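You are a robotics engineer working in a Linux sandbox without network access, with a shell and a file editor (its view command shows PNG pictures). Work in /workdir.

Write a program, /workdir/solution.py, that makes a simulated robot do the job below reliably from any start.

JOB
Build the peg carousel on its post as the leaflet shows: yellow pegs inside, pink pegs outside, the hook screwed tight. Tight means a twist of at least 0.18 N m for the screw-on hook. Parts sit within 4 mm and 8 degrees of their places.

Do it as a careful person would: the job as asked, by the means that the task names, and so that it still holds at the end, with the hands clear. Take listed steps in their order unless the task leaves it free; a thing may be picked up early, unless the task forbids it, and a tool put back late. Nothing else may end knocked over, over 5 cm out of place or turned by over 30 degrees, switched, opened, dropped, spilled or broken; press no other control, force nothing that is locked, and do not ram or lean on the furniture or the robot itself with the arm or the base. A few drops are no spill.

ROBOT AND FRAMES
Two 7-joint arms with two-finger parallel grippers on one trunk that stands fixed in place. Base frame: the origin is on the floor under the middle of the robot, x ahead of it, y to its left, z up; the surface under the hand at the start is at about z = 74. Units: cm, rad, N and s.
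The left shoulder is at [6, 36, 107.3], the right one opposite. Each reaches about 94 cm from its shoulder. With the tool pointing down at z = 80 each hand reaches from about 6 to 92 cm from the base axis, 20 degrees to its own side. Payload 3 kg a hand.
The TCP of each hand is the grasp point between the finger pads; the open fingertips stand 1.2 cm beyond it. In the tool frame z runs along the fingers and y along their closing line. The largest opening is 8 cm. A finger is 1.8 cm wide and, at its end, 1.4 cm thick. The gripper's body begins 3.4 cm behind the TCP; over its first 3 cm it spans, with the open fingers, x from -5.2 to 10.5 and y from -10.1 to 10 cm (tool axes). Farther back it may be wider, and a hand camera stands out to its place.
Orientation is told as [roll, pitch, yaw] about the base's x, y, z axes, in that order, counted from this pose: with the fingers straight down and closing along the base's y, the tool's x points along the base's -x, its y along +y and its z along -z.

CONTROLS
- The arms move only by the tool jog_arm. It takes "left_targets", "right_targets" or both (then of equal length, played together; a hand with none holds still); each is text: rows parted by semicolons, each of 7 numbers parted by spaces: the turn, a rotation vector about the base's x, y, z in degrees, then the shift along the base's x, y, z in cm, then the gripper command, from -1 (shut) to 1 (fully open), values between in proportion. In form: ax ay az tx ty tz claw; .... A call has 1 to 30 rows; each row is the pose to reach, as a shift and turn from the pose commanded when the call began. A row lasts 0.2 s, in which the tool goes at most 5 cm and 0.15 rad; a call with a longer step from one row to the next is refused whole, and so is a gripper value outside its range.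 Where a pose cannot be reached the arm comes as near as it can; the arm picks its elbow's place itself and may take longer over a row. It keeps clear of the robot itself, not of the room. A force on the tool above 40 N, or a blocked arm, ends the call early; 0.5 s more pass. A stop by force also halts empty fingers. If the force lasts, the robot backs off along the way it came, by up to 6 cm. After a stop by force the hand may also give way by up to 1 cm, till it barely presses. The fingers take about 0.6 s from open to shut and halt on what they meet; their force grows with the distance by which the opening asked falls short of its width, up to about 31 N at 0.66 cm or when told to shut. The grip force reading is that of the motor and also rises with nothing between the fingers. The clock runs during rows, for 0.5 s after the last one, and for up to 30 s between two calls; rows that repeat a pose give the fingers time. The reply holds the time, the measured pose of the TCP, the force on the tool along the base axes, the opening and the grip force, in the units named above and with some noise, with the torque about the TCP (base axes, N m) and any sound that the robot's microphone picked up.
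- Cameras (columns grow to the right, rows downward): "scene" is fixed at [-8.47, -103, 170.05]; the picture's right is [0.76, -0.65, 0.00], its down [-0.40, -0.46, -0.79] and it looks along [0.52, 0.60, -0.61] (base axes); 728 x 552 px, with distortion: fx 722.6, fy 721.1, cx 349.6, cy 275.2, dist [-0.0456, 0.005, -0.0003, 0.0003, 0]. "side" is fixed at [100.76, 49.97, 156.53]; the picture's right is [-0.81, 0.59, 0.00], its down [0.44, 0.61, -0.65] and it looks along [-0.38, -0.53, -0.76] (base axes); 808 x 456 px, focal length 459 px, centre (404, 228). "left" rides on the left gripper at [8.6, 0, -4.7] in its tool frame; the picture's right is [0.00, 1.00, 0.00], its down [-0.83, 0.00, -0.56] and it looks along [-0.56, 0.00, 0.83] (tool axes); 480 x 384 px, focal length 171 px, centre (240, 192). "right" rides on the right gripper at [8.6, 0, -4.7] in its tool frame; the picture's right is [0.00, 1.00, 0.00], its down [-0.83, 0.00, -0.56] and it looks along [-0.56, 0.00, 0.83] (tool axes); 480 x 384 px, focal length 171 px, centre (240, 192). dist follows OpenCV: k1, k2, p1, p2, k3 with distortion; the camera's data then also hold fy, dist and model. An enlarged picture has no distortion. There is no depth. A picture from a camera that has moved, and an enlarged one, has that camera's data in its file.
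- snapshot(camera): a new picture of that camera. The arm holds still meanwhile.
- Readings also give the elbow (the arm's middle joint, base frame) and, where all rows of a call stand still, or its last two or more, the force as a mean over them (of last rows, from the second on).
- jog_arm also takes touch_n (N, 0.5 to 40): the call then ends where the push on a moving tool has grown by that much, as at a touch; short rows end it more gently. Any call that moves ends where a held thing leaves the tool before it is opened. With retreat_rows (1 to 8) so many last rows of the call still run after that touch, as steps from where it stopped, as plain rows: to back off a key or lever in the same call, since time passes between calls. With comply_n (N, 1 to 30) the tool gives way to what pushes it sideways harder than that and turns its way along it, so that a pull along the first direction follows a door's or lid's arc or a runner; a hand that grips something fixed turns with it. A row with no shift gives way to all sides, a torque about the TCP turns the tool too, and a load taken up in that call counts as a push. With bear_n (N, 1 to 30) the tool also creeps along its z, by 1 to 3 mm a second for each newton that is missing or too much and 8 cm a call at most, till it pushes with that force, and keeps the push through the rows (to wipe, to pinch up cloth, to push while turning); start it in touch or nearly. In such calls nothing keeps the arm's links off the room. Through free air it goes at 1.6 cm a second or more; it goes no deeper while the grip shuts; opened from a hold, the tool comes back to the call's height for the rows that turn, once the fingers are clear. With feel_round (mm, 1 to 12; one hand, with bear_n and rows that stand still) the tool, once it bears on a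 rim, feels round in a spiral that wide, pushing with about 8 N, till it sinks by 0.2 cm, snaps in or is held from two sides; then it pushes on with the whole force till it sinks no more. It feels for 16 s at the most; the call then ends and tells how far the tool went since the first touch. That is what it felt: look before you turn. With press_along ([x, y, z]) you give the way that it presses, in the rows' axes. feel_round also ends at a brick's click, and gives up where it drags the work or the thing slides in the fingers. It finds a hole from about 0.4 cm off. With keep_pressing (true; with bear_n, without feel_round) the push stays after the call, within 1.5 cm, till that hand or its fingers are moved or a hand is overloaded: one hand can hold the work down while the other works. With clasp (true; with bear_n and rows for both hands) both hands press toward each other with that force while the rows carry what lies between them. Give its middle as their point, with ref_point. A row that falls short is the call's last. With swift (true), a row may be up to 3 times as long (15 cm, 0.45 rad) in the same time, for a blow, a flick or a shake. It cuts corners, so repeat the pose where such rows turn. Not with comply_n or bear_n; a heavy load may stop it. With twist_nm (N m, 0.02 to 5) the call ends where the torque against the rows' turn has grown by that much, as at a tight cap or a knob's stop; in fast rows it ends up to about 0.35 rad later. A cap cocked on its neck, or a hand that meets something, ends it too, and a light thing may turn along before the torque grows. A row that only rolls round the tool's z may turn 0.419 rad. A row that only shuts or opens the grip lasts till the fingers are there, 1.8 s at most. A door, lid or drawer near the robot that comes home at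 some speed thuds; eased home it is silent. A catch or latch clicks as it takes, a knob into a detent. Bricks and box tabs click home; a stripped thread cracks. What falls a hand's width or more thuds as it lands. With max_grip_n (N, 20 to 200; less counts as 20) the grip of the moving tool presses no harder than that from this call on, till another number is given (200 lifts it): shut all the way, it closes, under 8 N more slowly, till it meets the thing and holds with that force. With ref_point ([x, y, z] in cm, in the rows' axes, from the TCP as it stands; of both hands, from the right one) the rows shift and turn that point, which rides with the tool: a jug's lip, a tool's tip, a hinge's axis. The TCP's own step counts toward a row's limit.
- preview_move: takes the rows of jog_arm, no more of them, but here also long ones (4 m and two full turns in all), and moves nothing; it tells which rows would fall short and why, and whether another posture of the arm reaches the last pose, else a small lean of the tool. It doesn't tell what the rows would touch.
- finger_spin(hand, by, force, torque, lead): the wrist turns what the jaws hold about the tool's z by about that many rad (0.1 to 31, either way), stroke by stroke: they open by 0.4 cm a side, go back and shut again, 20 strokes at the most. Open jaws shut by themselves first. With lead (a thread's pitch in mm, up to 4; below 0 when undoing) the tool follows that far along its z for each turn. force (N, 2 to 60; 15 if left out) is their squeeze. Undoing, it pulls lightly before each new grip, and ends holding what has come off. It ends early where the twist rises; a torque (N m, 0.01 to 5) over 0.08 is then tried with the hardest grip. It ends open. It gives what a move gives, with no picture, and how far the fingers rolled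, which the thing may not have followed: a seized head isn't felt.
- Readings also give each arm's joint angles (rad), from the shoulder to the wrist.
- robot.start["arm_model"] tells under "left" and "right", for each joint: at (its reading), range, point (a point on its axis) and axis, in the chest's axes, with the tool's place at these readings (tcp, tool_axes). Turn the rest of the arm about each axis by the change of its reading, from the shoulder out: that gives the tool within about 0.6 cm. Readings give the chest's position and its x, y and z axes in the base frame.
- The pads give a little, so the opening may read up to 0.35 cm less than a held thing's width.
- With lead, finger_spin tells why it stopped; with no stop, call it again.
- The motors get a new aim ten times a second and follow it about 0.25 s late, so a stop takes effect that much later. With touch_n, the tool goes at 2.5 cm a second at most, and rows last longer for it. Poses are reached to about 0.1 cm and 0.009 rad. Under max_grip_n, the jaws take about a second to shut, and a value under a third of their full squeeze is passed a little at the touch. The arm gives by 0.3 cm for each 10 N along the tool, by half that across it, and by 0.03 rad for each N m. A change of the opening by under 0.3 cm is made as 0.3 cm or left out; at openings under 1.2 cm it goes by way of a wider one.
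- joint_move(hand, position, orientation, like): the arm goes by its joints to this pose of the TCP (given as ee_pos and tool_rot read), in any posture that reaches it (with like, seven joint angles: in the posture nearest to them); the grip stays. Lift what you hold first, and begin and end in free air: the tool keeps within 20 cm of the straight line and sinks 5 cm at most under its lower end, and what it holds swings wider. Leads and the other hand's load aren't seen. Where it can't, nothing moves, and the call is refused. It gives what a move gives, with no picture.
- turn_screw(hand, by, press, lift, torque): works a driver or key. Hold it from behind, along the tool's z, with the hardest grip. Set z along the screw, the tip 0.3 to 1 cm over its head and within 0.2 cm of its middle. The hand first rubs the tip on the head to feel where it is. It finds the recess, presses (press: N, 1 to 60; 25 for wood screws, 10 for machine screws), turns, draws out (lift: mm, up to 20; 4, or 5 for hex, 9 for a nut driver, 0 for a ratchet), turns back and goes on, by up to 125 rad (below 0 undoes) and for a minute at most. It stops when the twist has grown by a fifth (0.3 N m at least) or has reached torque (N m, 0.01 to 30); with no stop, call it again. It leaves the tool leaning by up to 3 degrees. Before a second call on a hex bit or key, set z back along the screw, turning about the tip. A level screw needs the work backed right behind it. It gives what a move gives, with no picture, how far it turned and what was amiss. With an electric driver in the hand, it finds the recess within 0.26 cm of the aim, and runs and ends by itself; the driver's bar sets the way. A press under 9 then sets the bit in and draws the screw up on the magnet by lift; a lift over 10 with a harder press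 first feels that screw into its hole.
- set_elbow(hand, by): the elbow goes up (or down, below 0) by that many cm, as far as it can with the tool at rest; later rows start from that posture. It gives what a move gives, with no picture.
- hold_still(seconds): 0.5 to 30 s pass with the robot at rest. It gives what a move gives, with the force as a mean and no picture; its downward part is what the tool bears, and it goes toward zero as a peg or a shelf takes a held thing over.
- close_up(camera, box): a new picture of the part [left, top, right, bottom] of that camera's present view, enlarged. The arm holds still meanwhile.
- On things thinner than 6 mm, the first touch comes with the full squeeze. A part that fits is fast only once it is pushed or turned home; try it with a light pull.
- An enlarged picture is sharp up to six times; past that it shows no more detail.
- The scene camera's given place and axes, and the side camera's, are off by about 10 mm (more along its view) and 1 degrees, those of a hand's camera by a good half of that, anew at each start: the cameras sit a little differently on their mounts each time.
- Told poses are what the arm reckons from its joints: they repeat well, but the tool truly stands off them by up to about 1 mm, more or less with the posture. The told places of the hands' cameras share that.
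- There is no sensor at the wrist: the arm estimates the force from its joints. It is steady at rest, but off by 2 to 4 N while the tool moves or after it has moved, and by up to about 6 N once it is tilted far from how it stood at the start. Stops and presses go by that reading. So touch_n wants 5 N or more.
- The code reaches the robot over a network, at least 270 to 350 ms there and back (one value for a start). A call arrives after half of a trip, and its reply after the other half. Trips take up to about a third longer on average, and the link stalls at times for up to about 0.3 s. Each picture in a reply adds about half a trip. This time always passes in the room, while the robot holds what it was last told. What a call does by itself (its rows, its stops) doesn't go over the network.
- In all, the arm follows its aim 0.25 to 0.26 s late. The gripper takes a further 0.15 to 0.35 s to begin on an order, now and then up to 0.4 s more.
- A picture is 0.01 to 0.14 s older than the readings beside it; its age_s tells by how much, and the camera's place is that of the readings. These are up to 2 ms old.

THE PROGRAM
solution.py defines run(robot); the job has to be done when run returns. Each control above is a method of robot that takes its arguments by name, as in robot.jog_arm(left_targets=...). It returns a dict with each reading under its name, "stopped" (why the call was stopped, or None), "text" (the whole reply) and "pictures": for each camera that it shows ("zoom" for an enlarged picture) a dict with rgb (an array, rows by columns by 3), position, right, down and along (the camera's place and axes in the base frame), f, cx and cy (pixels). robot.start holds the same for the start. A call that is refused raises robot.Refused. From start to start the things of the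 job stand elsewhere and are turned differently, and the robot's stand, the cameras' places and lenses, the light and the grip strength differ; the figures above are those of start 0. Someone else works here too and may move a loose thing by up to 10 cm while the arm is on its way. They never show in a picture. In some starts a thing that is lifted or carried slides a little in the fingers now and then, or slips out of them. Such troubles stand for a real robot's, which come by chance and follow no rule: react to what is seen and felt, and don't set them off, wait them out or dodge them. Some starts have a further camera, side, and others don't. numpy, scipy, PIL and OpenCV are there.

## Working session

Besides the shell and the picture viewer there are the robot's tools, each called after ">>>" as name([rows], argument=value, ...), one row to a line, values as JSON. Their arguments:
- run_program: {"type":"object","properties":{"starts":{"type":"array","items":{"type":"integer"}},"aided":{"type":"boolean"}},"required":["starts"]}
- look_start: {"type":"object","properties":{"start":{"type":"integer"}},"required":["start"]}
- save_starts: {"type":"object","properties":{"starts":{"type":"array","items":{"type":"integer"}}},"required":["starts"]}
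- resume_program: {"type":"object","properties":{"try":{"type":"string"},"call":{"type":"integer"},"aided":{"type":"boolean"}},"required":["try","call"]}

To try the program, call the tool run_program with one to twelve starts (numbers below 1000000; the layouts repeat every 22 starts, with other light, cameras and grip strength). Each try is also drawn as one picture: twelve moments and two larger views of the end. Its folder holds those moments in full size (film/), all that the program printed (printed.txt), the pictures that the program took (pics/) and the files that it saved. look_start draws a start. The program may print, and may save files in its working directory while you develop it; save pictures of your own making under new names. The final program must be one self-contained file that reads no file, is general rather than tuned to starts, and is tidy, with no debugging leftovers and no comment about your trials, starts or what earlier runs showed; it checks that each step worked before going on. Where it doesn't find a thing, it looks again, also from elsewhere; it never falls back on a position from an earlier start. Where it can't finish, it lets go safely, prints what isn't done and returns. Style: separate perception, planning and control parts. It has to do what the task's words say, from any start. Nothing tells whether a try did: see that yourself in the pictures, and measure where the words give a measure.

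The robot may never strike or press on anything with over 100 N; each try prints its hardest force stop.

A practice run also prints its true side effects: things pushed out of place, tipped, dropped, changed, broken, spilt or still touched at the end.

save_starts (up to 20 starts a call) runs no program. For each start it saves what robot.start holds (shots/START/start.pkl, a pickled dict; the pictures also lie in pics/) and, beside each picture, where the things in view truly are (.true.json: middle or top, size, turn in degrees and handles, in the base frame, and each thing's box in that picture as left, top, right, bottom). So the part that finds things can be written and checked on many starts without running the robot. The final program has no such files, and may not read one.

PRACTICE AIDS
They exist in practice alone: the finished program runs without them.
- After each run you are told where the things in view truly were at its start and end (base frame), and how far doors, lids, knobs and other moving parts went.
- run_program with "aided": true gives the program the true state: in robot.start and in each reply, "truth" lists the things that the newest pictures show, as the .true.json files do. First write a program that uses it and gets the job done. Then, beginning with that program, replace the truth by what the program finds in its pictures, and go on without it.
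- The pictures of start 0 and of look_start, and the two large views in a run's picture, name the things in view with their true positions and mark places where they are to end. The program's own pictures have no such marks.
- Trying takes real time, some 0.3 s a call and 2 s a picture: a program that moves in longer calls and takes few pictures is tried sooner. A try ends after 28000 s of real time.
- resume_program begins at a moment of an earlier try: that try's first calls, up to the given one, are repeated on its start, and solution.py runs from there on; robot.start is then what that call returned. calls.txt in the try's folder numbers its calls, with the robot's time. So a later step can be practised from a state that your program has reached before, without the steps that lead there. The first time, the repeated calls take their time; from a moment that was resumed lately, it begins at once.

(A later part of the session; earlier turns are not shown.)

```bash
cd /workdir; cat src/g_plan.py
```

```text
# ======================================================================================================================
# Planning, part 3: how each part gets from where it lies to its place
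# ======================================================================================================================

@dataclass(eq=False)
class Site:
    """A place to grip a part. The jaws close along a given line of the part, or else along any line across its z.
    The fingertips go no more than `sink` below it. Where it `aligns`, jaws that come askew turn the part straight."""
    point: tuple
    width: float
    cost: float
    closing: np.ndarray = None
    sink: float = 0.6
    aligns: bool = False


HOOK_TOP = HOOK_RING_MIDDLE + HOOK_RING_RADIUS
SITES = {
    PEG: [Site((0, 0, -2.75), 1.56, 0.0), Site((0, 0, -3.1), 1.56, 0.15, aligns=True), Site((0, 0, -0.6), 2.2, 0.1),
          Site((0, 0, -4.3), 1.1, 0.35, aligns=True), Site((0, 0, -PEG_LENGTH / 2), PEG_LENGTH, 0.8, Z)],
    ARM: [*(Site((x, 0, 0.6), ARM_WIDTH, cost, Y, aligns=x < 9)
            for x, cost in ((4, 0.0), (5.5, 0.1), (7.5, 0.3), (9.5, 0.5), (11.4, 0.8))),
          *(Site((x, 0, 0.6), ARM_THICKNESS, 0.2, Z, 1.2) for x in (3.2, 8, 11.4)),
          Site((-0.3, 0, 1.9), 1.86, 0.5, Y, 1.2), Site((0, 0, 2.1), 2.05, 0.7, X)],
    HUB: [Site((0, 0, 6.6), 1.6, 0.0, sink=0.55), Site((0, 0, 1.1), 3.7, 0.2, sink=1.5)],
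    HOOK: [Site((0, 0, 1.9), 3.0, 0.0, sink=1.5), Site((0, 0, HOOK_TOP - 0.25), 2 * HOOK_WIRE, 0.2, Y, 1.5),
           Site((0, 0, 0.25), 5.8, 0.5, sink=1.5), Site((0, 0, 3.5), 2 * HOOK_WIRE, 0.5, Y, 1.5)],
}
GRADES, AWKWARD, HIDDEN, SAFE_MARGIN = (-1, 0.3, 0.7, 1.3, 9), 2.3, 0.35, 13.0
FINISHED_CAROUSEL = Shape([lathe([(7.0, 16.5), (14.5, 16.5)], 16)], spacing=0.8)
HOVER, LET_GO, STAND_OFF, LIFT, MOUNTING_PUSH = 1.5, 1.4, 6.0, Z * 7, 12.0
STROKE, SCREW_OPENING, STRADDLE_OPENING, TIGHT = np.pi, 6.5, 5.5, 0.31


@dataclass
class Grip:
    """A tool pose at a part, which takes up `span` between the open jaws, and lies at `rest` once they are shut."""
    site: Site
    tool: np.ndarray
    rest: np.ndarray
    span: float
    cost: float


@dataclass
class Hold:
    """A part in a hand; `grip` is the tool's pose in the part's frame."""
    hand: str
    part: Thing
    site: Site
    grip: np.ndarray
    unsure: bool = False

    @property
    def load(self):
        """Points on the part, in the tool's frame."""
        return apply(inverse(self.grip), self.part.shape.rough_skin)

    @property
    def endways(self):
        """Whether the part's z runs along the fingers."""
        return self.grip[2, 2] < -0.95


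@dataclass
class Pick:
    """A tool pose at a part on the table, with the jaws' opening and the shift by which the hand comes and goes."""
    hold: Hold
    tool: np.ndarray
    opening: float
    way: np.ndarray
    cost: float

    @property
    def hover(self):
        return shifted(self.tool, self.way)


@dataclass
class Push:
    """A shove for a part: from a tool pose by `stroke`; the hand comes and goes along `way`."""
    hand: str
    part: Thing
    tool: np.ndarray
    stroke: np.ndarray
    way: np.ndarray
    cost: float


@dataclass
class Seat:
    """A free place on a carrier, in its frame, and the tool's pose once the part is in it."""
    carrier: Thing
    place: np.ndarray
    tool: np.ndarray
    cost: float


def closing_lines(site, at, headings):
    """The lines along which the jaws may close on a site of a part at that pose, each with a cost."""
    axis = at[:3, 2]
    if site.closing is not None:
        line = at[:3, :3] @ site.closing
        return [(unit(line * (1, 1, abs(line[2]) > 0.25)), 0.0)] if abs(line[2]) < 0.6 else []
    if abs(axis[2]) > 0.95:
        return [(at[:3, :3] @ heading(angle), 0.0) for angle in headings]
    return [(rot(axis * roll) @ unit(np.cross(axis, Z)), 2 * abs(roll)) for roll in (0, -0.17, 0.17)]


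def grips_on(shape, at, floor, headings=all_round(12, 0.5), sites=None):
    """Ways to grip a part at that pose with the fingertips over a floor, the plainest first."""
    grips = []
    for site in sites or SITES[shape]:
        point = apply(at, site.point)
        lowest_tip = max(floor + 0.15, point[2] - site.sink)
        for (line, cost), side in itertools.product(closing_lines(site, at, headings), (1, -1)):
            y = side * line
            for pitch in np.radians(range(-60, 61, 15)):
                z = rot(y * pitch) @ unit(y * y[2] - Z)
                tool = pose(point, np.column_stack([np.cross(y, z), y, z]))
                rise = max(0, lowest_tip + fingertip_depth(tool[None], site.width + 1.2)[0] - point[2])
                if FINGER_REACH * np.cos(pitch) + 0.8 * abs(np.sin(pitch)) - rise > 0.25:
                    grips.append(Grip(site, shifted(tool, Z * rise), at, site.width,
                                      site.cost + cost + 0.3 * abs(pitch) + 0.8 * pitch ** 2))
    if grips:
        tools, widths = np.array([grip.tool for grip in grips]), [grip.span for grip in grips]
        grips = itertools.compress(grips, finger_clearance(tools, widths, apply(at, shape.skin)) > -0.25)
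    return sorted(grips, key=lambda grip: grip.cost)


def skewed_grips(part):
    """Grips on a part that lies flat, with the jaws askew to it."""
    grips, skin = [], part.skin()
    flat = skin[:, 2].max() < TABLE + (2.5 if part.shape is PEG else ARM_SOCKET_TOP + 0.3)
    for site, skew in itertools.product(SITES[part.shape], (-0.75, -0.5, -0.25, 0.25, 0.5, 0.75)):
        if flat and site.aligns:
            rest = twisted(part.at, np.r_[0, 0, 0, Z * skew], apply(part.at, site.point))
            for grip in grips_on(part.shape, rest, TABLE, sites=[site]):
                x, y, z = np.abs(apply(inverse(grip.tool), skin)).T
                grip.span, grip.cost = 2 * y[(x < 1.2) & (z < 3.4)].max(), grip.cost + GRADES[3] + abs(skew)
                grips += [grip] * int(grip.span < MAX_OPENING - 0.8 and abs(grip.tool[2, 1]) < 0.1)
    return grips


def along(tools, ways, shares):
    """Each tool pose at these shares of its way, as one list."""
    out = np.repeat(tools, len(shares), axis=0)
    out[:, :3, 3] += (np.broadcast_to(ways, (len(tools), 3))[:, None] * np.reshape(shares, (-1, 1))).reshape(-1, 3)
    return out


def least(values, count):
    """The least of each run of values, where they make up `count` equal runs."""
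    return values.reshape(count, -1).min(1)


def finger_skin(opening):
    one = FINGER.skin + Y * opening / 2
    return np.vstack([one, one * (1, -1, 1)])


def beside(hold, others):
    """Those of the (cost, hold) options in which a second hand can come to the part and the first hand leave it."""
    if not others or hold.site.width + LET_GO > MAX_OPENING:
        return []
    tools = np.array([inverse(hold.grip) @ other.grip for _, other in others])
    widths = np.array([other.site.width for _, other in others])
    giver = np.vstack([GRIPPER_BODY.rough_skin, finger_skin(hold.site.width), finger_skin(hold.site.width + LET_GO)])
    body, tips = np.full((2, len(tools)), np.inf)
    for share, coming in itertools.product((0, 0.15, 0.3, 0.6, 1), (False, True)):
        good = np.flatnonzero((body > 0.9) & (tips > 0.25))
        if len(good):
            passing = along(tools[good], STAND_OFF * (-tools[good, :3, 2] if coming else Z), [share])
            body[good] = np.minimum(body[good], body_clearance(passing, giver))
            tips[good] = np.minimum(tips[good], finger_clearance(passing, widths[good] + LET_GO * coming, giver))
    tightness = 0.4 * np.maximum(2.5 - body, 0) + np.maximum(0.6 - tips, 0) + 0.05 * (1 - np.abs(tools[:, 1, 1]))
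    good = np.flatnonzero((body > 0.9) & (tips > 0.25))
    return sorted(((others[k][0] + tightness[k], others[k][1]) for k in good), key=lambda option: option[0])


def all_spins(options, count):
    """The (cost, hold) options, those on a round site at so many turns about it."""
    return [(cost, Hold(hold.hand, hold.part, hold.site, turn(Z * spin) @ hold.grip))
            for cost, hold in options for spin in (all_round(count) if hold.site.closing is None else [0])]


class Pusher:
    """What a hand shoves with: its shut fingers, or the blade of a peg that it holds by the head."""

    def __init__(self, hand, hold=None):
        self.hand, self.hold = hand, hold
        self.opening, self.radius = (hold.site.width, 0.6) if hold else (0.0, 1.45)
        self.points = apply(inverse(hold.grip), PEG.skin[::12]) if hold else finger_skin(0)[::4]
        self.tip = apply(inverse(hold.grip), Z * (0.6 - PEG_LENGTH)) if hold else Z * 0.7

    def turns(self, yaw):
        """Tool poses with the tip just over the table at the origin, each with a cost."""
        leans = [(lean, way) for lean in (0.1, 0.22) for way in all_round(8)]
        leans += [(lean, way) for lean in (0.4, 0.55, 0.7, 0.85, 1.0, 1.1) for way in all_round(24)]
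        leans, ways = np.transpose([(0, 0), *leans])
        tools = np.array([turn(lean * heading(yaw + way)) @ downward((0, 0, 0), yaw + way + spin) @ pose(-self.tip)
                          for lean, way in zip(leans, ways) for spin in all_round(12)])
        tools[:, 2, 3] += TABLE + 0.25 - lowest(tools, self.points)
        free = lowest(tools, GRIPPER_BODY.corners) > TABLE + 0.5
        return tools[free], 0.6 * leans.repeat(12)[free]


class Planner:
    """Plans among some things as they stand now. The hand that isn't working is taken to be parked."""

    def __init__(self, rig, scene, mishaps, things=None):
        self.rig, self.scene, self.chains, self.mishaps = rig, scene, rig.chains, mishaps
        self.things = scene.obstacles() if things is None else things
        self.wall = scene.table.high[0] + 1 if scene.table else 200.0
        self.memory = {}

    def among(self, things):
        return Planner(self.rig, self.scene, self.mishaps, things)

    def remembered(self, key, work):
        if key not in self.memory:
            self.memory[key] = work()
        return self.memory[key]

    def room(self, hand, *without):
        def work():
            chain, other = self.chains[OTHER[hand]], Thing("gripper", gripper_shape(MAX_OPENING), PARKED[OTHER[hand]])
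            things = [thing for thing in self.things if thing not in without]
            return Room([other, *things], self.wall, chain.skin(chain.best_postures(other.at)[0]))

        return self.remembered((hand, *(thing for thing in without if thing in self.things)), work)

    def route(self, hand, target, opening, hold, height):
        """From where the hand is now, past the other arm as that stands now. A load stays over the table if it can."""
        rig, other = self.rig, OTHER[hand]
        things, load = [*self.things, rig.gripper(other)], None
        if hold and hold.hand == hand:
            load = hold.load
        elif hold:
            things.append(hold.part.moved(rig.tool(other) @ inverse(hold.grip)))
        room = Room(things, self.wall, self.chains[other].skin(rig.joints(other)))
        routes = Router(self.chains[hand], room, opening, load, height).routes(rig.tool(hand), rig.joints(hand), target)
        first = next(routes, None)
        if first is None or load is None:
            return first
        return next((route for route in itertools.chain([first], routes) if self.keeps_over_table(route.path)), first)

    def keeps_over_table(self, path):
        margins = self.scene.table.margin(path[:, :3, 3])
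        return margins.min() > min(margins[0], margins[-1], 8) - 2

    def within_reach(self, hand, tools):
        """Whether the arm is long enough to put its wrist behind each tool pose."""
        return np.linalg.norm(tools[:, :3, 3] - 20.7 * tools[:, :3, 2] - self.chains[hand].points[0], axis=1) < 81

    def strain(self, hand, tools, ways, room):
        """How awkward it is for the arm to be at each tool pose and a way off it; infinite where it can't be."""
        chain = self.chains[hand]
        costs = np.full(len(tools), np.inf)
        ways = np.broadcast_to(ways, (len(tools), 3))
        index = np.flatnonzero(self.within_reach(hand, tools))
        if len(index):
            postures, cost = chain.best_postures(tools[index])
            lifted, reached = chain.solve(along(tools[index], ways[index], [1]), postures)
            free = np.minimum(room.for_arm(chain, postures), room.for_arm(chain, lifted)) > 0.7
            costs[index] = np.where(reached & free, np.maximum(cost, chain.strain(lifted)[0]), np.inf)
        for failed in (tool for which, tool in self.mishaps if which == hand):
            off = failed[:3, 3] - tools[:, :3, 3]
            off -= ways * np.clip((off * ways).sum(1) / (ways ** 2).sum(1), 0, 1)[:, None]
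            far, alike = np.linalg.norm(off, axis=1), np.abs(tools - failed)[:, :3, :3].max((1, 2)) < 0.2
            costs += 0.35 * (far < 4) + 1.0 * (far < 1.5) * alike
        return costs

    # Looking

    def lookout(self, hands, places, weights, earlier, hold):
        """A hand, and a pose from which it sees much of these places, turned unlike the earlier poses.
        A hand that holds a part does the looking itself, from low over the table."""
        tools, gains = lookouts(self.scene.table, self.things, places, weights)
        for tool in earlier:
            gains = gains * np.minimum(0.1 + (1 - tools[:, :3, 1] @ tool[:3, 1]), 1)
        if hold:
            hands, safe = [hold.hand], (self.scene.table.margin(tools[:, :3, 3]) > 10) & (tools[:, 2, 3] < TABLE + 22)
            gains = gains * (0.05 + safe)
        options = []
        for hand in hands:
            reach = np.linalg.norm(tools[:, :2, 3] - self.chains[hand].points[0, :2], axis=1)
            index = np.argsort(-gains * (reach < 78) * (reach > 25))[:150]
            index = index[self.room(hand).for_travel(tools[index], MAX_OPENING, hold and hold.load) > 2.5]
            merits = gains[index] / (1 + self.strain(hand, tools[index], Z, self.room(hand)))
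            options += [(merit, hand, tools[k]) for merit, k in zip(merits, index) if merit > 0]
        return max(options, key=lambda option: option[0])[1:] if options else None

    # Picking

    def lifts_freely(self, part, at, way):
        """Whether the part can leave a pose along a way without catching on what it doesn't stand in already."""
        lifted = part.moved(at)
        for other in near(part, self.things, 2 + np.linalg.norm(way)):
            points = other.skin()
            points = points[np.linalg.norm(points - lifted.middle - way / 2, axis=1)
                            < part.shape.radius + np.linalg.norm(way) / 2]
            if len(points) and not self.scene.stands_in(part, other):
                gaps = [lifted.distance(points - share * way).min() for share in np.linspace(0, 1, 12)]
                if gaps[0] > -0.35 and min(gaps) < min(gaps[0], 0) - 0.25:
                    return False
        return True

    def access(self, hand, part, grips, ways):
        """For each grip, the best opening for coming in along its way, and a cost for how tight that is."""
< truncated lines 313-565 >
...np.inf

    def pick_to_mount(self, parts):
        """A pick of one of the parts from which it can be mounted, with as few handovers as may be."""
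        picks = (self.best_pick(parts, lambda hold: self.cost_to_mount(hold, handovers))
                 for handovers in range(parts[0].shape.rolls, 3))
        return next(filter(None, picks), None)

    # Moving things aside

    def when_finished(self, things):
        """A planner for these things with the whole carousel standing among them."""
        fixed = [thing for thing in things if thing.state != "mounted"]
        return self.among([*fixed, Thing("carousel", FINISHED_CAROUSEL, self.scene.the("post").at)])

    def easy_picks(self, part):
        return (pick for grade in (0, 1) for pick in self.graded_picks(part, grade)
                if pick.way[2] == LIFT[2] and pick.cost < 1.6)

    def off_post(self, part):
        return np.linalg.norm((part.skin() - self.scene.the("post").middle)[:, :2], axis=1).min()

    def would_be_trapped(self):
        """The loose parts that the finished carousel would keep the hands from."""
        parts = self.scene.loose_parts()
        later = self.when_finished([thing for thing in self.things if thing not in parts])
        return [part for part in sorted(parts, key=self.off_post) if part.shape is not HUB
                and (self.off_post(part) < 15 or self.off_post(part) < 27 and not any(later.easy_picks(part)))]

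    def cost_to_lay(self, hold):
        """A small cost for the hand that the part is best not left with."""
        return 0.5 * (hold.hand != ("left" if hold.part.shape.rolls else "right"))

    def blocker(self, parts):
        """A pick of a loose part that keeps the hands from one of these."""
        for part in parts:
            gaps = {other: other.distance(part.skin()).min() for other in near(part, self.scene.loose_parts(), 10)}
            close = [other for other in sorted(gaps, key=gaps.get)
                     if gaps[other] < (10 if other.middle[2] > TABLE + 2 else 3.5)]
            for count in range(1, len(close) + 1):
                freed = self.among([thing for thing in self.things if thing not in close[:count]]).best_pick([part])
                if freed and freed.cost < AWKWARD:
                    pick = self.best_pick([other for other in close[count - 1::-1] if len(other.lay_at) < 4])
                    if pick:
                        return pick
                    break
        return None

    def effort(self, hand, places):
        """A cost for how far out or close in these places are for a hand."""
        far = np.linalg.norm((places - self.chains[hand].points[0])[..., :2], axis=-1)
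        return np.maximum(far - 64, 0) ** 2 / 200 + np.maximum(34 - far, 0) ** 2 / 50

    def confinement(self, places, round_post=27):
        """A cost for how near these places are to tall things, to the post and to the table's edge."""
        tall = np.min([thing.distance(places) for thing in self.things if thing.middle[2] > TABLE + 2.2], axis=0)
        off_post = np.linalg.norm((places - self.scene.the("post").middle)[:, :2], axis=1)
        return (0.1 * np.maximum(10 - tall, 0) + 0.05 * np.maximum(round_post - off_post, 0)
                + 0.05 * np.maximum(12 - self.scene.table.margin(places), 0))

    def laying(self, hold):
        """A pose to let go of the part in, on the table at the origin, in which the hand stands most upright."""
        kind = kinds()[hold.part.kind]
        if kind.shape is PEG:
            slants = [(twisted(kind.usual[0], np.r_[0, 0, 0, Y * tilt], Z * TABLE), cost)
                      for tilt, cost in ((0, 0), (0.25, 0.06), (-0.25, 0.06), (0.5, 0.17), (-0.5, 0.17))]
            options = [(shifted(at, Z * (TABLE - lowest(at[None], PEG.corners)[0])) @ turn(Z * spin), cost)
                       for at, cost in slants for spin in all_round(24)]
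        else:
            options = [(rest, cost) for rests, cost in ((kind.usual, 0), (kind.rare, 0.4)) for rest in rests]
        return min(options, key=lambda option: (option[0] @ hold.grip)[2, 2] + option[1])[0]

    def takers(self, part):
        """For each hand, the share of the free places that such a part can get to once that hand picks it up."""
        counts = {}
        for hand in HANDS:
            mounter = OTHER[hand] if part.shape.rolls else hand
            if self.scene.free_places(part.kind):
                counts[hand] = max((len(self.seats(hold)) for _, hold in self.mounting_holds(mounter, part)), default=0)
            else:
                counts[hand] = np.linalg.norm(self.chains[mounter].points[0] - self.scene.the("post").middle) ** -3
        return {hand: count / max(*counts.values(), 1e-9) for hand, count in counts.items()}

    def spot(self, hold):
        """A pick in reverse: where to lay the part so that it is out of the way and easy to go on with."""
        hand, part, scene = hold.hand, hold.part, self.scene
        places = scene.open_places(2.5, 4) + Z * (TABLE + 1)
        places = places[self.effort(hand, places) < 1.7]
        takers = self.takers(part)
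        later = np.min([self.effort(each, places) + 2 * (1 - takers[each]) for each in HANDS], axis=0)
        costs = 0.5 * self.effort(hand, places) + np.minimum(later, 3) + self.confinement(places)
        costs += 0.008 * np.linalg.norm(places - self.rig.tool(hand)[:3, 3], axis=1)
        costs += 0.01 * np.maximum(SAFE_MARGIN - scene.table.margin(places), 0) ** 2
        costs += sum(np.linalg.norm(places - before, axis=1) < 7 for before in part.lay_at)
        turns = np.array([turn(Z * yaw) for yaw in all_round(12)]) @ self.laying(hold)
        outlines = places[:, None, None] * (1, 1, 0) + np.array([apply(at, part.shape.core[:10]) for at in turns])
        free = self.room(hand).tree.query(outlines, distance_upper_bound=5)[0].min(2)
        off_post = np.linalg.norm((outlines - scene.the("post").middle)[..., :2], axis=3).min(2)
        costs = costs[:, None] + 0.3 * np.maximum(4 - free, 0)
        costs[(free < 1.6) | (off_post < 17.5) | (scene.table.margin(outlines).min(2) < 2.5)] = np.inf
        fallback = None
        for _ in range(16 if turns[0, 2, :3] @ hold.grip[:3, 2] < -0.4 else 0):
            best = costs.min(1).argmin()
            ats = [shifted(at, places[best] * (1, 1, 0)) for at in turns]
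            for lay in self.lays(hold, ats, costs[best] - costs.min())[:3] if np.isfinite(costs.min()) else ():
                fallback = fallback or lay
                if self.can_go_on(part.moved(lay.tool @ inverse(hold.grip))):
                    return lay
            costs[np.linalg.norm(places - places[best], axis=1) < 5] += 0.7
        return fallback

    def lays(self, hold, ats, costs):
        """The ways to lay the part down at these poses, the best first."""
        tools, room = np.array(ats) @ hold.grip, self.room(hold.hand)
        opening = min(hold.site.width + LET_GO, MAX_OPENING)
        tools[:, 2, 3] = np.maximum(tools[:, 2, 3] + 0.05, TABLE + 0.15 + fingertip_depth(tools, opening))
        body = least(room.for_body(along(tools, LIFT, (0, 0.3, 1))), len(tools))
        fingers = finger_clearance(tools, opening, room.fine)
        costs = costs + self.strain(hold.hand, tools, LIFT, room)
        costs += 0.3 * np.maximum(2.5 - body, 0) + 0.5 * np.maximum(1.5 - fingers, 0)
        return [Pick(hold, tools[k], opening, LIFT, costs[k]) for k in np.argsort(costs)
                if costs[k] < 3.5 and min(body[k], fingers[k]) > 0.6]

    def can_go_on(self, part):
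        """Whether a part that lies so can be mounted or, before its turn, picked up beside the finished carousel."""
        if self.scene.free_places(part.kind):
            return self.best_pick([part], self.cost_to_mount, (0, 1)) is not None
        later, takers = self.remembered("later", lambda: self.when_finished(self.things)), self.takers(part)
        return any(takers[pick.hold.hand] > 0.5 for pick in later.easy_picks(part))

    # Pushing

    def stuck_parts(self):
        """The loose parts that no hand could pick up well, even with the others out of the way."""
        def work():
            bare = self.among([thing for thing in self.things if thing not in parts])
            picks = {part: bare.best_pick([part]) for part in parts}
            return [part for part, pick in picks.items() if pick is None or pick.cost > AWKWARD]

        parts = self.scene.loose_parts()
        return self.remembered("stuck", work)

    def exposure(self, place):
        """A cost for how hard a part is to get at there."""
        round_post = 27 if self.scene.of("hub", "mounted") else 0
        return 2 * self.confinement(place[None], round_post)[0] + min(self.effort(hand, place) for hand in HANDS)

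    def strokes(self, part):
        """Shifts that would take the part farther into the open, past the fixed things, each with a cost."""
        core, loose = apply(part.at, part.shape.core), self.scene.loose_parts()
        fixed = [thing for thing in near(part, self.things, 20) if thing not in loose]
        touching = min([0.3, *(thing.distance(core).min() for thing in fixed)])
        for angle, length in itertools.product(yaw_of(self.scene.the("rack").at) + all_round(16), (3, 5, 8, 13, 19)):
            stroke = length * heading(angle)
            swept = np.vstack([core + share * stroke for share in np.linspace(0, 1, length)])
            cost = self.exposure(part.middle + stroke)
            if (cost < self.exposure(part.middle) + 0.2 and self.scene.table.margin(part.middle + stroke) > 9
                    and all(thing.distance(swept).min() > touching - 0.2 for thing in fixed)):
                shoved = sum(other.distance(swept).min() < 0.5 for other in near(part, loose, length))
                yield cost + 0.03 * length + 0.4 * shoved, stroke

    def shoves(self, part, radius):
        """Lines for a pusher of that radius, each as a cost, a start behind the part and a stroke; the best first."""
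        low = part.skin()[part.skin()[:, 2] < TABLE + 2.4] - part.middle
        options = []
        for cost, stroke in self.remembered((part, "strokes"), lambda: list(self.strokes(part))):
            ahead, aside, lines = unit(stroke), np.cross(Z, unit(stroke)), []
            for offset in np.arange(-3, 3.1, 0.3):
                off_line = np.abs(low @ aside - offset)
                if (off_line < 0.3).any():
                    back = (low[off_line < radius + 0.35] @ ahead).min() - radius - 0.55
                    run_up = (low[off_line < 0.65 * radius] @ ahead).min() - 0.7 * radius - back
                    start = (part.middle + back * ahead + offset * aside) * (1, 1, 0)
                    if self.room("left").fine_tree.query(start + Z * (TABLE + 0.8))[0] > 0.6 * radius + 0.3:
                        lines.append((cost + 0.5 * abs(offset) + 0.15 * run_up, start, stroke + run_up * ahead))
            options += sorted(lines, key=lambda line: line[0])[:2]
        return sorted(options, key=lambda option: option[0])

    def push(self, parts, pushers):
        """A way to shove one of the parts, which can't be gripped, out into the open."""
        for part in parts:
            best = None
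            for cost, start, stroke in self.shoves(part, pushers[0].radius)[:40]:
                if best and best.cost < cost + 0.7:
                    break
                pushes = [push for pusher in pushers for push in self.pushes(pusher, part, start, stroke, cost)]
                best = min([*pushes, *[best] * bool(best)], key=lambda push: push.cost, default=None)
            if best:
                return best
        return None

    def pushes(self, pusher, part, start, stroke, cost):
        """The turns in which a hand can set the pusher down at a place and take it along a stroke."""
        hand = pusher.hand
        room, fixed = self.room(hand), self.room(hand, *self.scene.loose_parts())
        tools, costs = self.remembered(pusher, lambda: pusher.turns(yaw_of(self.scene.the("rack").at)))
        tools = along(tools, start, [1])
        ways = np.where(tools[:, 2, 2:3] < -0.7, LIFT, -12 * tools[:, :3, 2])
        index = np.flatnonzero(self.within_reach(hand, tools) & self.within_reach(hand, along(tools, stroke, [1])))
        for ahead, thinning in ((0, 16), (1, 16), (0, 4), (1, 4)):
            if len(index):
                index = index[body_clearance(along(tools[index], stroke, [ahead]), room.rough[::thinning]) > 0.5]
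        for ahead, up in ((0, 0), (1, 0), (0.5, 0), (0.25, 0), (0.75, 0), *itertools.product((0, 1), (0.15, 0.4, 1))):
            for free in (lambda at: (fixed if ahead else room).for_load(at, pusher.points, True) > 0.2,
                         lambda at: room.for_body(at) > 0.5,
                         lambda at: finger_clearance(at, pusher.opening, fixed.fine) > 0.2):
                if len(index):
                    index = index[free(along(tools[index], ahead * stroke + up * ways[index], [1]))]
        index = index[np.argsort(costs[index])[:60]]
        ends = [self.strain(hand, along(tools[index], stroke, [ahead]), ways[index], room) for ahead in (0, 1)]
        return [Push(hand, part, tools[k], stroke, ways[k], cost + costs[k] + strain)
                for k, strain in zip(index, np.maximum(*ends)) if strain < 3]

    def head_hold(self, hand, peg):
        grip = grips_on(PEG, np.eye(4), -PEG_HEAD, [np.pi / 2])[0]
        return Hold(hand, peg, grip.site, grip.tool)

    def peg_pusher(self, hand, peg):
        return Pusher(hand, self.head_hold(hand, peg))

    def head_takeovers(self, hold):
        """Holds in which the other hand can take a peg out of this one to shove with it."""
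        return beside(hold, all_spins([(0.0, self.head_hold(OTHER[hold.hand], hold.part))], 24))

    def borrowing(self, parts, pegs):
        """A pick of one of the pegs with which, perhaps after a handover, a hand can shove one of the parts."""
        def onward(hold):
            hand = hold.hand if hold.endways else OTHER[hold.hand]
            push = self.remembered(("shove", hand), lambda: self.push(parts, [self.peg_pusher(hand, hold.part)]))
            options = push and ([(-1.0, hold)] if hold.endways else self.head_takeovers(hold))
            return push.cost + options[0][0] + 1 if options else np.inf

        return self.best_pick([peg for peg in pegs if peg not in parts], onward, (0, 1))

    def unhanging(self, parts, pegs):
        """A pick of the nearest of the hanging pegs, if without these one of the parts could be gripped or shoved."""
        bare = self.among([thing for thing in self.things if thing not in pegs])
        for part in parts if pegs else ():
            if bare.best_pick([part]) or bare.push([part], [self.peg_pusher(hand, pegs[0]) for hand in HANDS]):
                return self.best_pick([min(pegs, key=lambda peg: np.linalg.norm(peg.middle - part.middle))])
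        return None
```

```bash
cd /workdir; sed -n 310,570p src/g_plan.py
```

```text
    def access(self, hand, part, grips, ways):
        """For each grip, the best opening for coming in along its way, and a cost for how tight that is."""
        room, count = self.room(hand, part), len(grips)
        tools, spans = np.array([grip.tool for grip in grips]), np.array([grip.span for grip in grips])
        passing = along(tools, ways, (0, 0.12, 0.3, 0.55, 1))
        body = least(np.minimum(room.for_body(passing), body_clearance(passing, part.skin()) + 0.4), count)
        plays = np.minimum(np.array([[0.9], [0.55], [0.3]]), (MAX_OPENING - spans) / 2)
        above = along(tools, ways, (0.1, 0.2, 0.3, 0.42, 0.55))
        fingers = np.array([least(np.minimum(finger_clearance(passing, openings, room.fine),
                                             finger_clearance(above, openings, part.skin()) + 0.1), count)
                            for openings in np.repeat(spans + 2 * plays, 5, axis=1)]).clip(None, plays)
        best = fingers.argmax(0), np.arange(count)
        shut = finger_clearance(tools, [grip.site.width for grip in grips], room.fine)
        free = (body > 0.45) & (fingers[best] > 0.15) & (shut > -0.05)
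        tightness = 0.4 * np.maximum(1.5 - body, 0) + 1.2 * np.maximum(0.55 - fingers[best], 0)
        return spans + 2 * plays[best], np.where(free, tightness, np.inf)

    def can_leave(self, part, grip, way):
        """Whether the part is free to turn straight in the jaws, and then to go along the way."""
        def work():
            swept = np.vstack([apply(blend(part.at, grip.rest, share), part.shape.core) for share in (0.5, 1)])
            others = [other for other in near(part, self.things, 6) if grip.rest is not part.at]
            turns = all(other.distance(swept).min() > 0.15 for other in others)
            return turns and self.lifts_freely(part, grip.rest, way)

        return self.remembered((part, *grip.rest.round(2).ravel(), *way.round()), work)

    def hidden(self, part, tool):
        """The share of a loose part that other things hide from the camera of a hand at that pose."""
        others = [other for other in near(part, self.things, 10) if not self.scene.stands_in(part, other)]
        return 1 - clear_sight((tool @ CAMERA_MOUNT)[:3, 3], apply(part.at, part.shape.core[:16]), others).mean()

    def picks(self, part, grips, hands=HANDS):
        """Those of the grips that a hand can take the part by, the best first."""
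        options = [(grip.cost, grip, LIFT) for grip in grips]
        options += [(grip.cost + 0.2, grip, -grip.tool[:3, 2] * (12 if grip.tool[2, 2] > -0.9 else 7)) for grip in grips
                    if grip.tool[2, 2] > (-0.98 if part.shape is HOOK else -0.9)]
        picks = []
        for hand in hands if options else ():
            costs, chosen, ways = (np.array(column) for column in zip(*options))
            tools, room = np.array([grip.tool for grip in chosen]), self.room(hand, part)
            index = np.flatnonzero(room.for_body(tools) > 0.45)
            costs[index] += self.strain(hand, tools[index], ways[index], room)
            index = [k for k in index if costs[k] < 5 and self.can_leave(part, chosen[k], ways[k])]
            if not index:
                continue
            for k, opening, tightness in zip(index, *self.access(hand, part, chosen[index], ways[index])):
                if np.isfinite(tightness):
                    hold = Hold(hand, part, chosen[k].site, inverse(chosen[k].rest) @ tools[k])
                    cost = costs[k] + tightness + 0.4 * self.hidden(part, shifted(tools[k], ways[k]))
                    picks.append(Pick(hold, tools[k], opening, ways[k], cost))
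        return sorted(picks, key=lambda pick: pick.cost)

    def grips(self, part, skewed):
        return self.remembered((part, "grips", skewed), lambda: grips_on(part.shape, part.at, TABLE)
                               + (skewed_grips(part) if skewed else []))

    def graded_picks(self, part, grade):
        """The picks by grips from the plainest (grade 0) to the most awkward (3)."""
        low, high = GRADES[grade:grade + 2]
        return self.remembered((part, "picks", grade), lambda: self.picks(
            part, [grip for grip in self.grips(part, grade == 3) if low < grip.cost <= high]))

    def repick(self, pick):
        """The like pick once the part has been seen anew."""
        part = pick.hold.part
        skewed = gap(pick.tool @ inverse(pick.hold.grip), part.at)[1] > 0.15
        grips = [grip for grip in self.grips(part, skewed)
                 if grip.site is pick.hold.site and gap(grip.tool, pick.tool)[1] < 0.35]
        picks = self.picks(part, grips, [pick.hold.hand])
        return min(picks, key=lambda like: like.cost + 2 * gap(like.tool, pick.tool)[1], default=None)

    def best_pick(self, parts, onward=lambda hold: 0, grades=range(4)):
        """A good pick of one of the parts, counting in the cost of going on with it."""
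        best, least_cost = None, np.inf
        for grade, part in itertools.product(grades, parts):
            if least_cost < 0.9 + 0.6 * grade:
                break
            for pick in self.graded_picks(part, grade)[:12]:
                cost = pick.cost + onward(pick.hold) if pick.cost < least_cost else np.inf
                if cost < least_cost:
                    best, least_cost = pick, cost
        return best

    def way_up(self, pick):
        """The poses through which a gripped part is lifted. Near the table's edge it goes inward while it is low."""
        hold, table, room = pick.hold, self.scene.table, self.room(pick.hold.hand, pick.hold.part)
        middle = hold.part.middle
        inward = np.r_[np.clip(middle[:2], table.low + SAFE_MARGIN, table.high + (99, -SAFE_MARGIN)) - middle[:2], 0]
        options = [(rise, share * rot(Z * swing) @ inward / np.cos(swing))
                   for share in (1, 0.7, 0.4) for rise in (1.3, 3.5) for swing in (0, 0.4, -0.4, 0.8, -0.8)]
        for rise, shift in options if np.linalg.norm(inward) > 2 else ():
            raised = shifted(pick.tool, rise * unit(pick.way))
            corners = [raised, shifted(raised, shift), shifted(pick.hover, shift)]
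            path = steps_through(corners, 0.5, 1)
            if (room.for_load(path, hold.load, True).min() > 0.6 and room.for_body(path).min() > 1
                    and finger_clearance(path, hold.site.width, room.fine).min() > 0.6):
                postures = self.chains[hold.hand].follow(self.rig.joints(hold.hand), path[::3])
                if postures is not None and room.for_arm(self.chains[hold.hand], postures).min() > 1.5:
                    return corners
        return [pick.hover]

    # Mounting

    def seats(self, hold):
        """For each free place that the hand can put the part in as it holds it, the best way; the easiest first."""
        def work():
            options = [(carrier, place @ turn(Z * spin), k)
                       for k, (carrier, place) in enumerate(places) for spin in fitting.spins]
            tools = np.array([carrier.at @ place @ hold.grip for carrier, place, _ in options])
            passing = along(tools, Z * (fitting.entry + HOVER), (0, 0.3, 1))
            body = least(room.for_body(passing), len(tools))
            fingers = finger_clearance(tools, hold.site.width + LET_GO, room.fine)
            costs = np.where((body > 0.7) & (fingers > 0.05), 0.3 * np.maximum(2.2 - body, 0) + lean + blind, np.inf)
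            free = np.isfinite(costs)
            costs[free] += self.strain(hold.hand, tools[free], Z * (fitting.entry + HOVER + 6), room)
            best = {}
            for k in np.argsort(costs)[:(costs < 4).sum()]:
                carrier, place, number = options[k]
                if number not in best and (hold.part.shape is not HOOK or self.can_screw(hold.hand, tools[k])):
                    best[number] = Seat(carrier, place, tools[k], costs[k])
            return list(best.values())

        fitting, room = FITTINGS[hold.part.kind], self.room(hold.hand, hold.part)
        places, lean = self.scene.free_places(hold.part.kind), angle_between(hold.grip[:3, 2], -Z)
        blind = 0.6 * (hold.part.shape is ARM and hold.grip[0, 0] > 0.5)
        if lean > fitting.lean or not places:
            return []
        return self.remembered((hold.hand, hold.part.kind, *hold.grip.round(1).ravel()), work)

    def easiest(self, tools, opening, part):
        """A hand, and the one of these poses at a mounted part that it gets to best from above."""
        options = []
        for hand in HANDS:
            room = self.room(hand, part)
            free = tools[(room.for_body(tools) > 0.7) & (finger_clearance(tools, opening, room.fine) > -0.2)]
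            costs = self.strain(hand, free, LIFT, room) + 20 * (1 + free[:, 2, 2])
            options += [(cost, hand, tool) for cost, tool in zip(costs, free) if np.isfinite(cost)]
        return min(options, key=lambda option: option[0])[1:] if options else None

    def press(self, part, goal):
        """A hand, and the pose in which its shut fingers are on top of the part once that is home."""
        top = apply(goal, Z * (part.shape.corners[:, 2].max() + FINGER_REACH))
        tools = [downward(top, yaw_of(goal) + yaw, pitch) for yaw in all_round(4) for pitch in (0, -0.2, 0.2)]
        return self.easiest(np.array(tools), 0, part)

    def straddle(self, arm):
        """A hand, and the pose that has its open fingers on either side of an arm's end once that is like the rest."""
        straight = self.scene.true_place(arm)
        end = apply(straight, (ARM_HOLES["pink"], np.median(self.scene.asides()), ARM_THICKNESS))
        tools = [downward(end, yaw_of(straight) + yaw, pitch)
                 for yaw in (0, np.pi) for pitch in np.linspace(-0.6, 0.6, 7)]
        return self.easiest(np.array(tools), STRADDLE_OPENING, arm)

    def can_screw(self, hand, tool):
        """Whether the wrist has a whole stroke clockwise left, and a little more."""
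        chain = self.chains[hand]
        stroke = [pose(tool[:3, 3], rot(-Z * angle) @ tool[:3, :3]) for angle in np.linspace(0, STROKE + 0.3, 12)]
        postures = chain.follow(chain.best_postures(tool)[0][0], stroke)
        return postures is not None and abs(np.ptp(postures[:, 6]) - STROKE - 0.3) < 0.4

    def screwing_grips(self, hook, hands=HANDS):
        """Hands and tool poses on the top of the mounted hook's ring, the easiest first."""
        top = self.scene.the("hub").at[:3, 3] * (1, 1, 0) + Z * (hook.at[2, 3] + HOOK_TOP - 0.4)
        tools = np.array([downward(top, yaw_of(hook.at) + angle) for angle in (0, np.pi)])
        options = [(cost, hand, tool) for hand in hands
                   for tool, cost in zip(tools, self.strain(hand, tools, Z * 6, self.room(hand, hook)))]
        return [(hand, tool) for cost, hand, tool in sorted(options, key=lambda option: option[0]) if np.isfinite(cost)]

    # Handing over

    def mounting_holds(self, hand, part):
        """Holds in which the hand could mount the part, with their costs."""
        def work():
            grips = grips_on(part.shape, np.eye(4), -PEG_HEAD if part.shape is PEG else -0.2, [np.pi / 2])
            holds = [(grip.cost, Hold(hand, part, grip.site, grip.tool)) for grip in grips]
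            return [(cost + self.seats(hold)[0].cost, hold) for cost, hold in holds if self.seats(hold)]

        return self.remembered((hand, part.kind), work)

    def takeovers(self, hold):
        """Holds in which the other hand can take the part out of this one and mount it, with their costs."""
        return self.remembered((hold.hand, hold.part.kind, "takeovers", *hold.grip.round(1).ravel()),
                               lambda: beside(hold, all_spins(self.mounting_holds(OTHER[hold.hand], hold.part), 24)))

    def side_takeovers(self, hold):
        """Holds in which the other hand can take the part out of this one as if it lay on the table."""
        rest = kinds()[hold.part.kind].usual[0]
        holds = [(grip.cost, Hold(OTHER[hold.hand], hold.part, grip.site, inverse(rest) @ grip.tool))
                 for grip in grips_on(hold.part.shape, rest, TABLE - 2) if grip.cost < 1]
        return beside(hold, all_spins(holds, 12))

    def relays(self, hold):
        """Such holds from which this hand can take the part back and mount it."""
        def work():
            options = self.side_takeovers(hold)[:40] if self.mounting_holds(hold.hand, hold.part) else []
            good = ((cost + self.takeovers(other)[0][0], other) for cost, other in options if self.takeovers(other))
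            return sorted(itertools.islice(good, 4), key=lambda option: option[0])

        return self.remembered((hold.hand, hold.part.kind, "relays", *hold.grip.round(1).ravel()), work)

    def meeting(self, hold, other):
        """A cost, and a pose of the part, low over the table and off its edges, at which both hands can be on it."""
        sides = hold.grip[:3, 2] - other.grip[:3, 2]
        both = hold.grip[:3, 2] + other.grip[:3, 2] + 0.01 * hold.grip[:3, 0]
        middle = pose((hold.grip[:3, 3] + other.grip[:3, 3]) / 2, frame(sides, both))
        toward = -np.pi / 2 if hold.hand == "left" else np.pi / 2
        turns = np.array([pose(axes=frame(heading(toward + swing), -Z) @ rot(Z * tilt)) @ inverse(middle)
                          for swing in (0, -0.45, 0.45, -0.9, 0.9) for tilt in all_round(16)])
        upward = np.maximum((turns @ hold.grip)[:, 2, 2], (turns @ other.grip)[:, 2, 2])
        turns = turns[upward < 0.1 - 0.4 * np.linalg.norm(both)]
        places = self.scene.table.places(5, 6)
        places = places[np.abs(places[:, 1]) < 42]
        places = (places + Z * (TABLE + np.array([9, 13, 18, 24, 30]))[:, None, None]).reshape(-1, 3)
        reach = np.max([np.linalg.norm(places - chain.points[0], axis=1) for chain in self.chains.values()], axis=0)
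        off_post = np.linalg.norm((places - self.scene.the("post").middle)[:, :2], axis=1)
        risks = 0.03 * (places[:, 2] - TABLE) + 0.08 * np.maximum(18 - self.scene.table.margin(places), 0)
        risks += 0.4 * (off_post < 19) + 0.03 * np.maximum(reach - 75, 0)
        best = (np.inf, None)
        for batch in np.array_split(np.argsort(risks)[:(reach < 98).sum()], 16):
            if len(batch) and len(turns) and risks[batch[0]] + 0.5 < best[0]:
                ats = along(np.tile(turns, (len(batch), 1, 1)), np.repeat(places[batch], len(turns), axis=0), [1])
                costs = self.meeting_costs(hold, other, ats) + np.repeat(risks[batch], len(turns))
                best = min(best, (costs.min(), ats[costs.argmin()]), key=lambda option: option[0])
        return best

    def meeting_costs(self, hold, other, ats):
        room = Room(self.things, self.wall, np.empty((0, 3)))
        costs = np.where(room.for_load(ats, hold.part.shape.core) > 3, 0.0, np.inf)
        for each, share in itertools.product((hold, other), (0, 1)):
            free = np.flatnonzero(np.isfinite(costs))
            if len(free):
                tools = ats[free] @ each.grip @ pose(-Z * STAND_OFF * share)
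                costs[free] += np.where(room.for_body(tools, False) > 2.5, 0, np.inf)
        for each in (hold, other):
            free = np.flatnonzero(np.isfinite(costs))
            tools = ats[free] @ each.grip
            costs[free] += self.strain(each.hand, tools, -STAND_OFF * tools[:, :3, 2], room)
        return costs

    def handover(self, hold, options):
        """For one of the (cost, hold) options: the other hand's hold, and the part's pose at the meeting."""
        for _, other in options[:4]:
            cost, at = self.meeting(hold, other)
            if cost < 6:
                return other, at
        return None

    def cost_to_mount(self, hold, handovers=1):
        """Directly, or else with up to so many handovers."""
        if self.seats(hold):
            return self.seats(hold)[0].cost
        extra = 0.0 if hold.part.shape.rolls else 2.0
        options = (handovers > 0 and self.takeovers(hold)) or (handovers > 1 and self.relays(hold))
        return options[0][0] + extra if options else np.inf

    def pick_to_mount(self, parts):
        """A pick of one of the parts from which it can be mounted, with as few handovers as may be."""
        picks = (self.best_pick(parts, lambda hold: self.cost_to_mount(hold, handovers))
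                 for handovers in range(parts[0].shape.rolls, 3))
```

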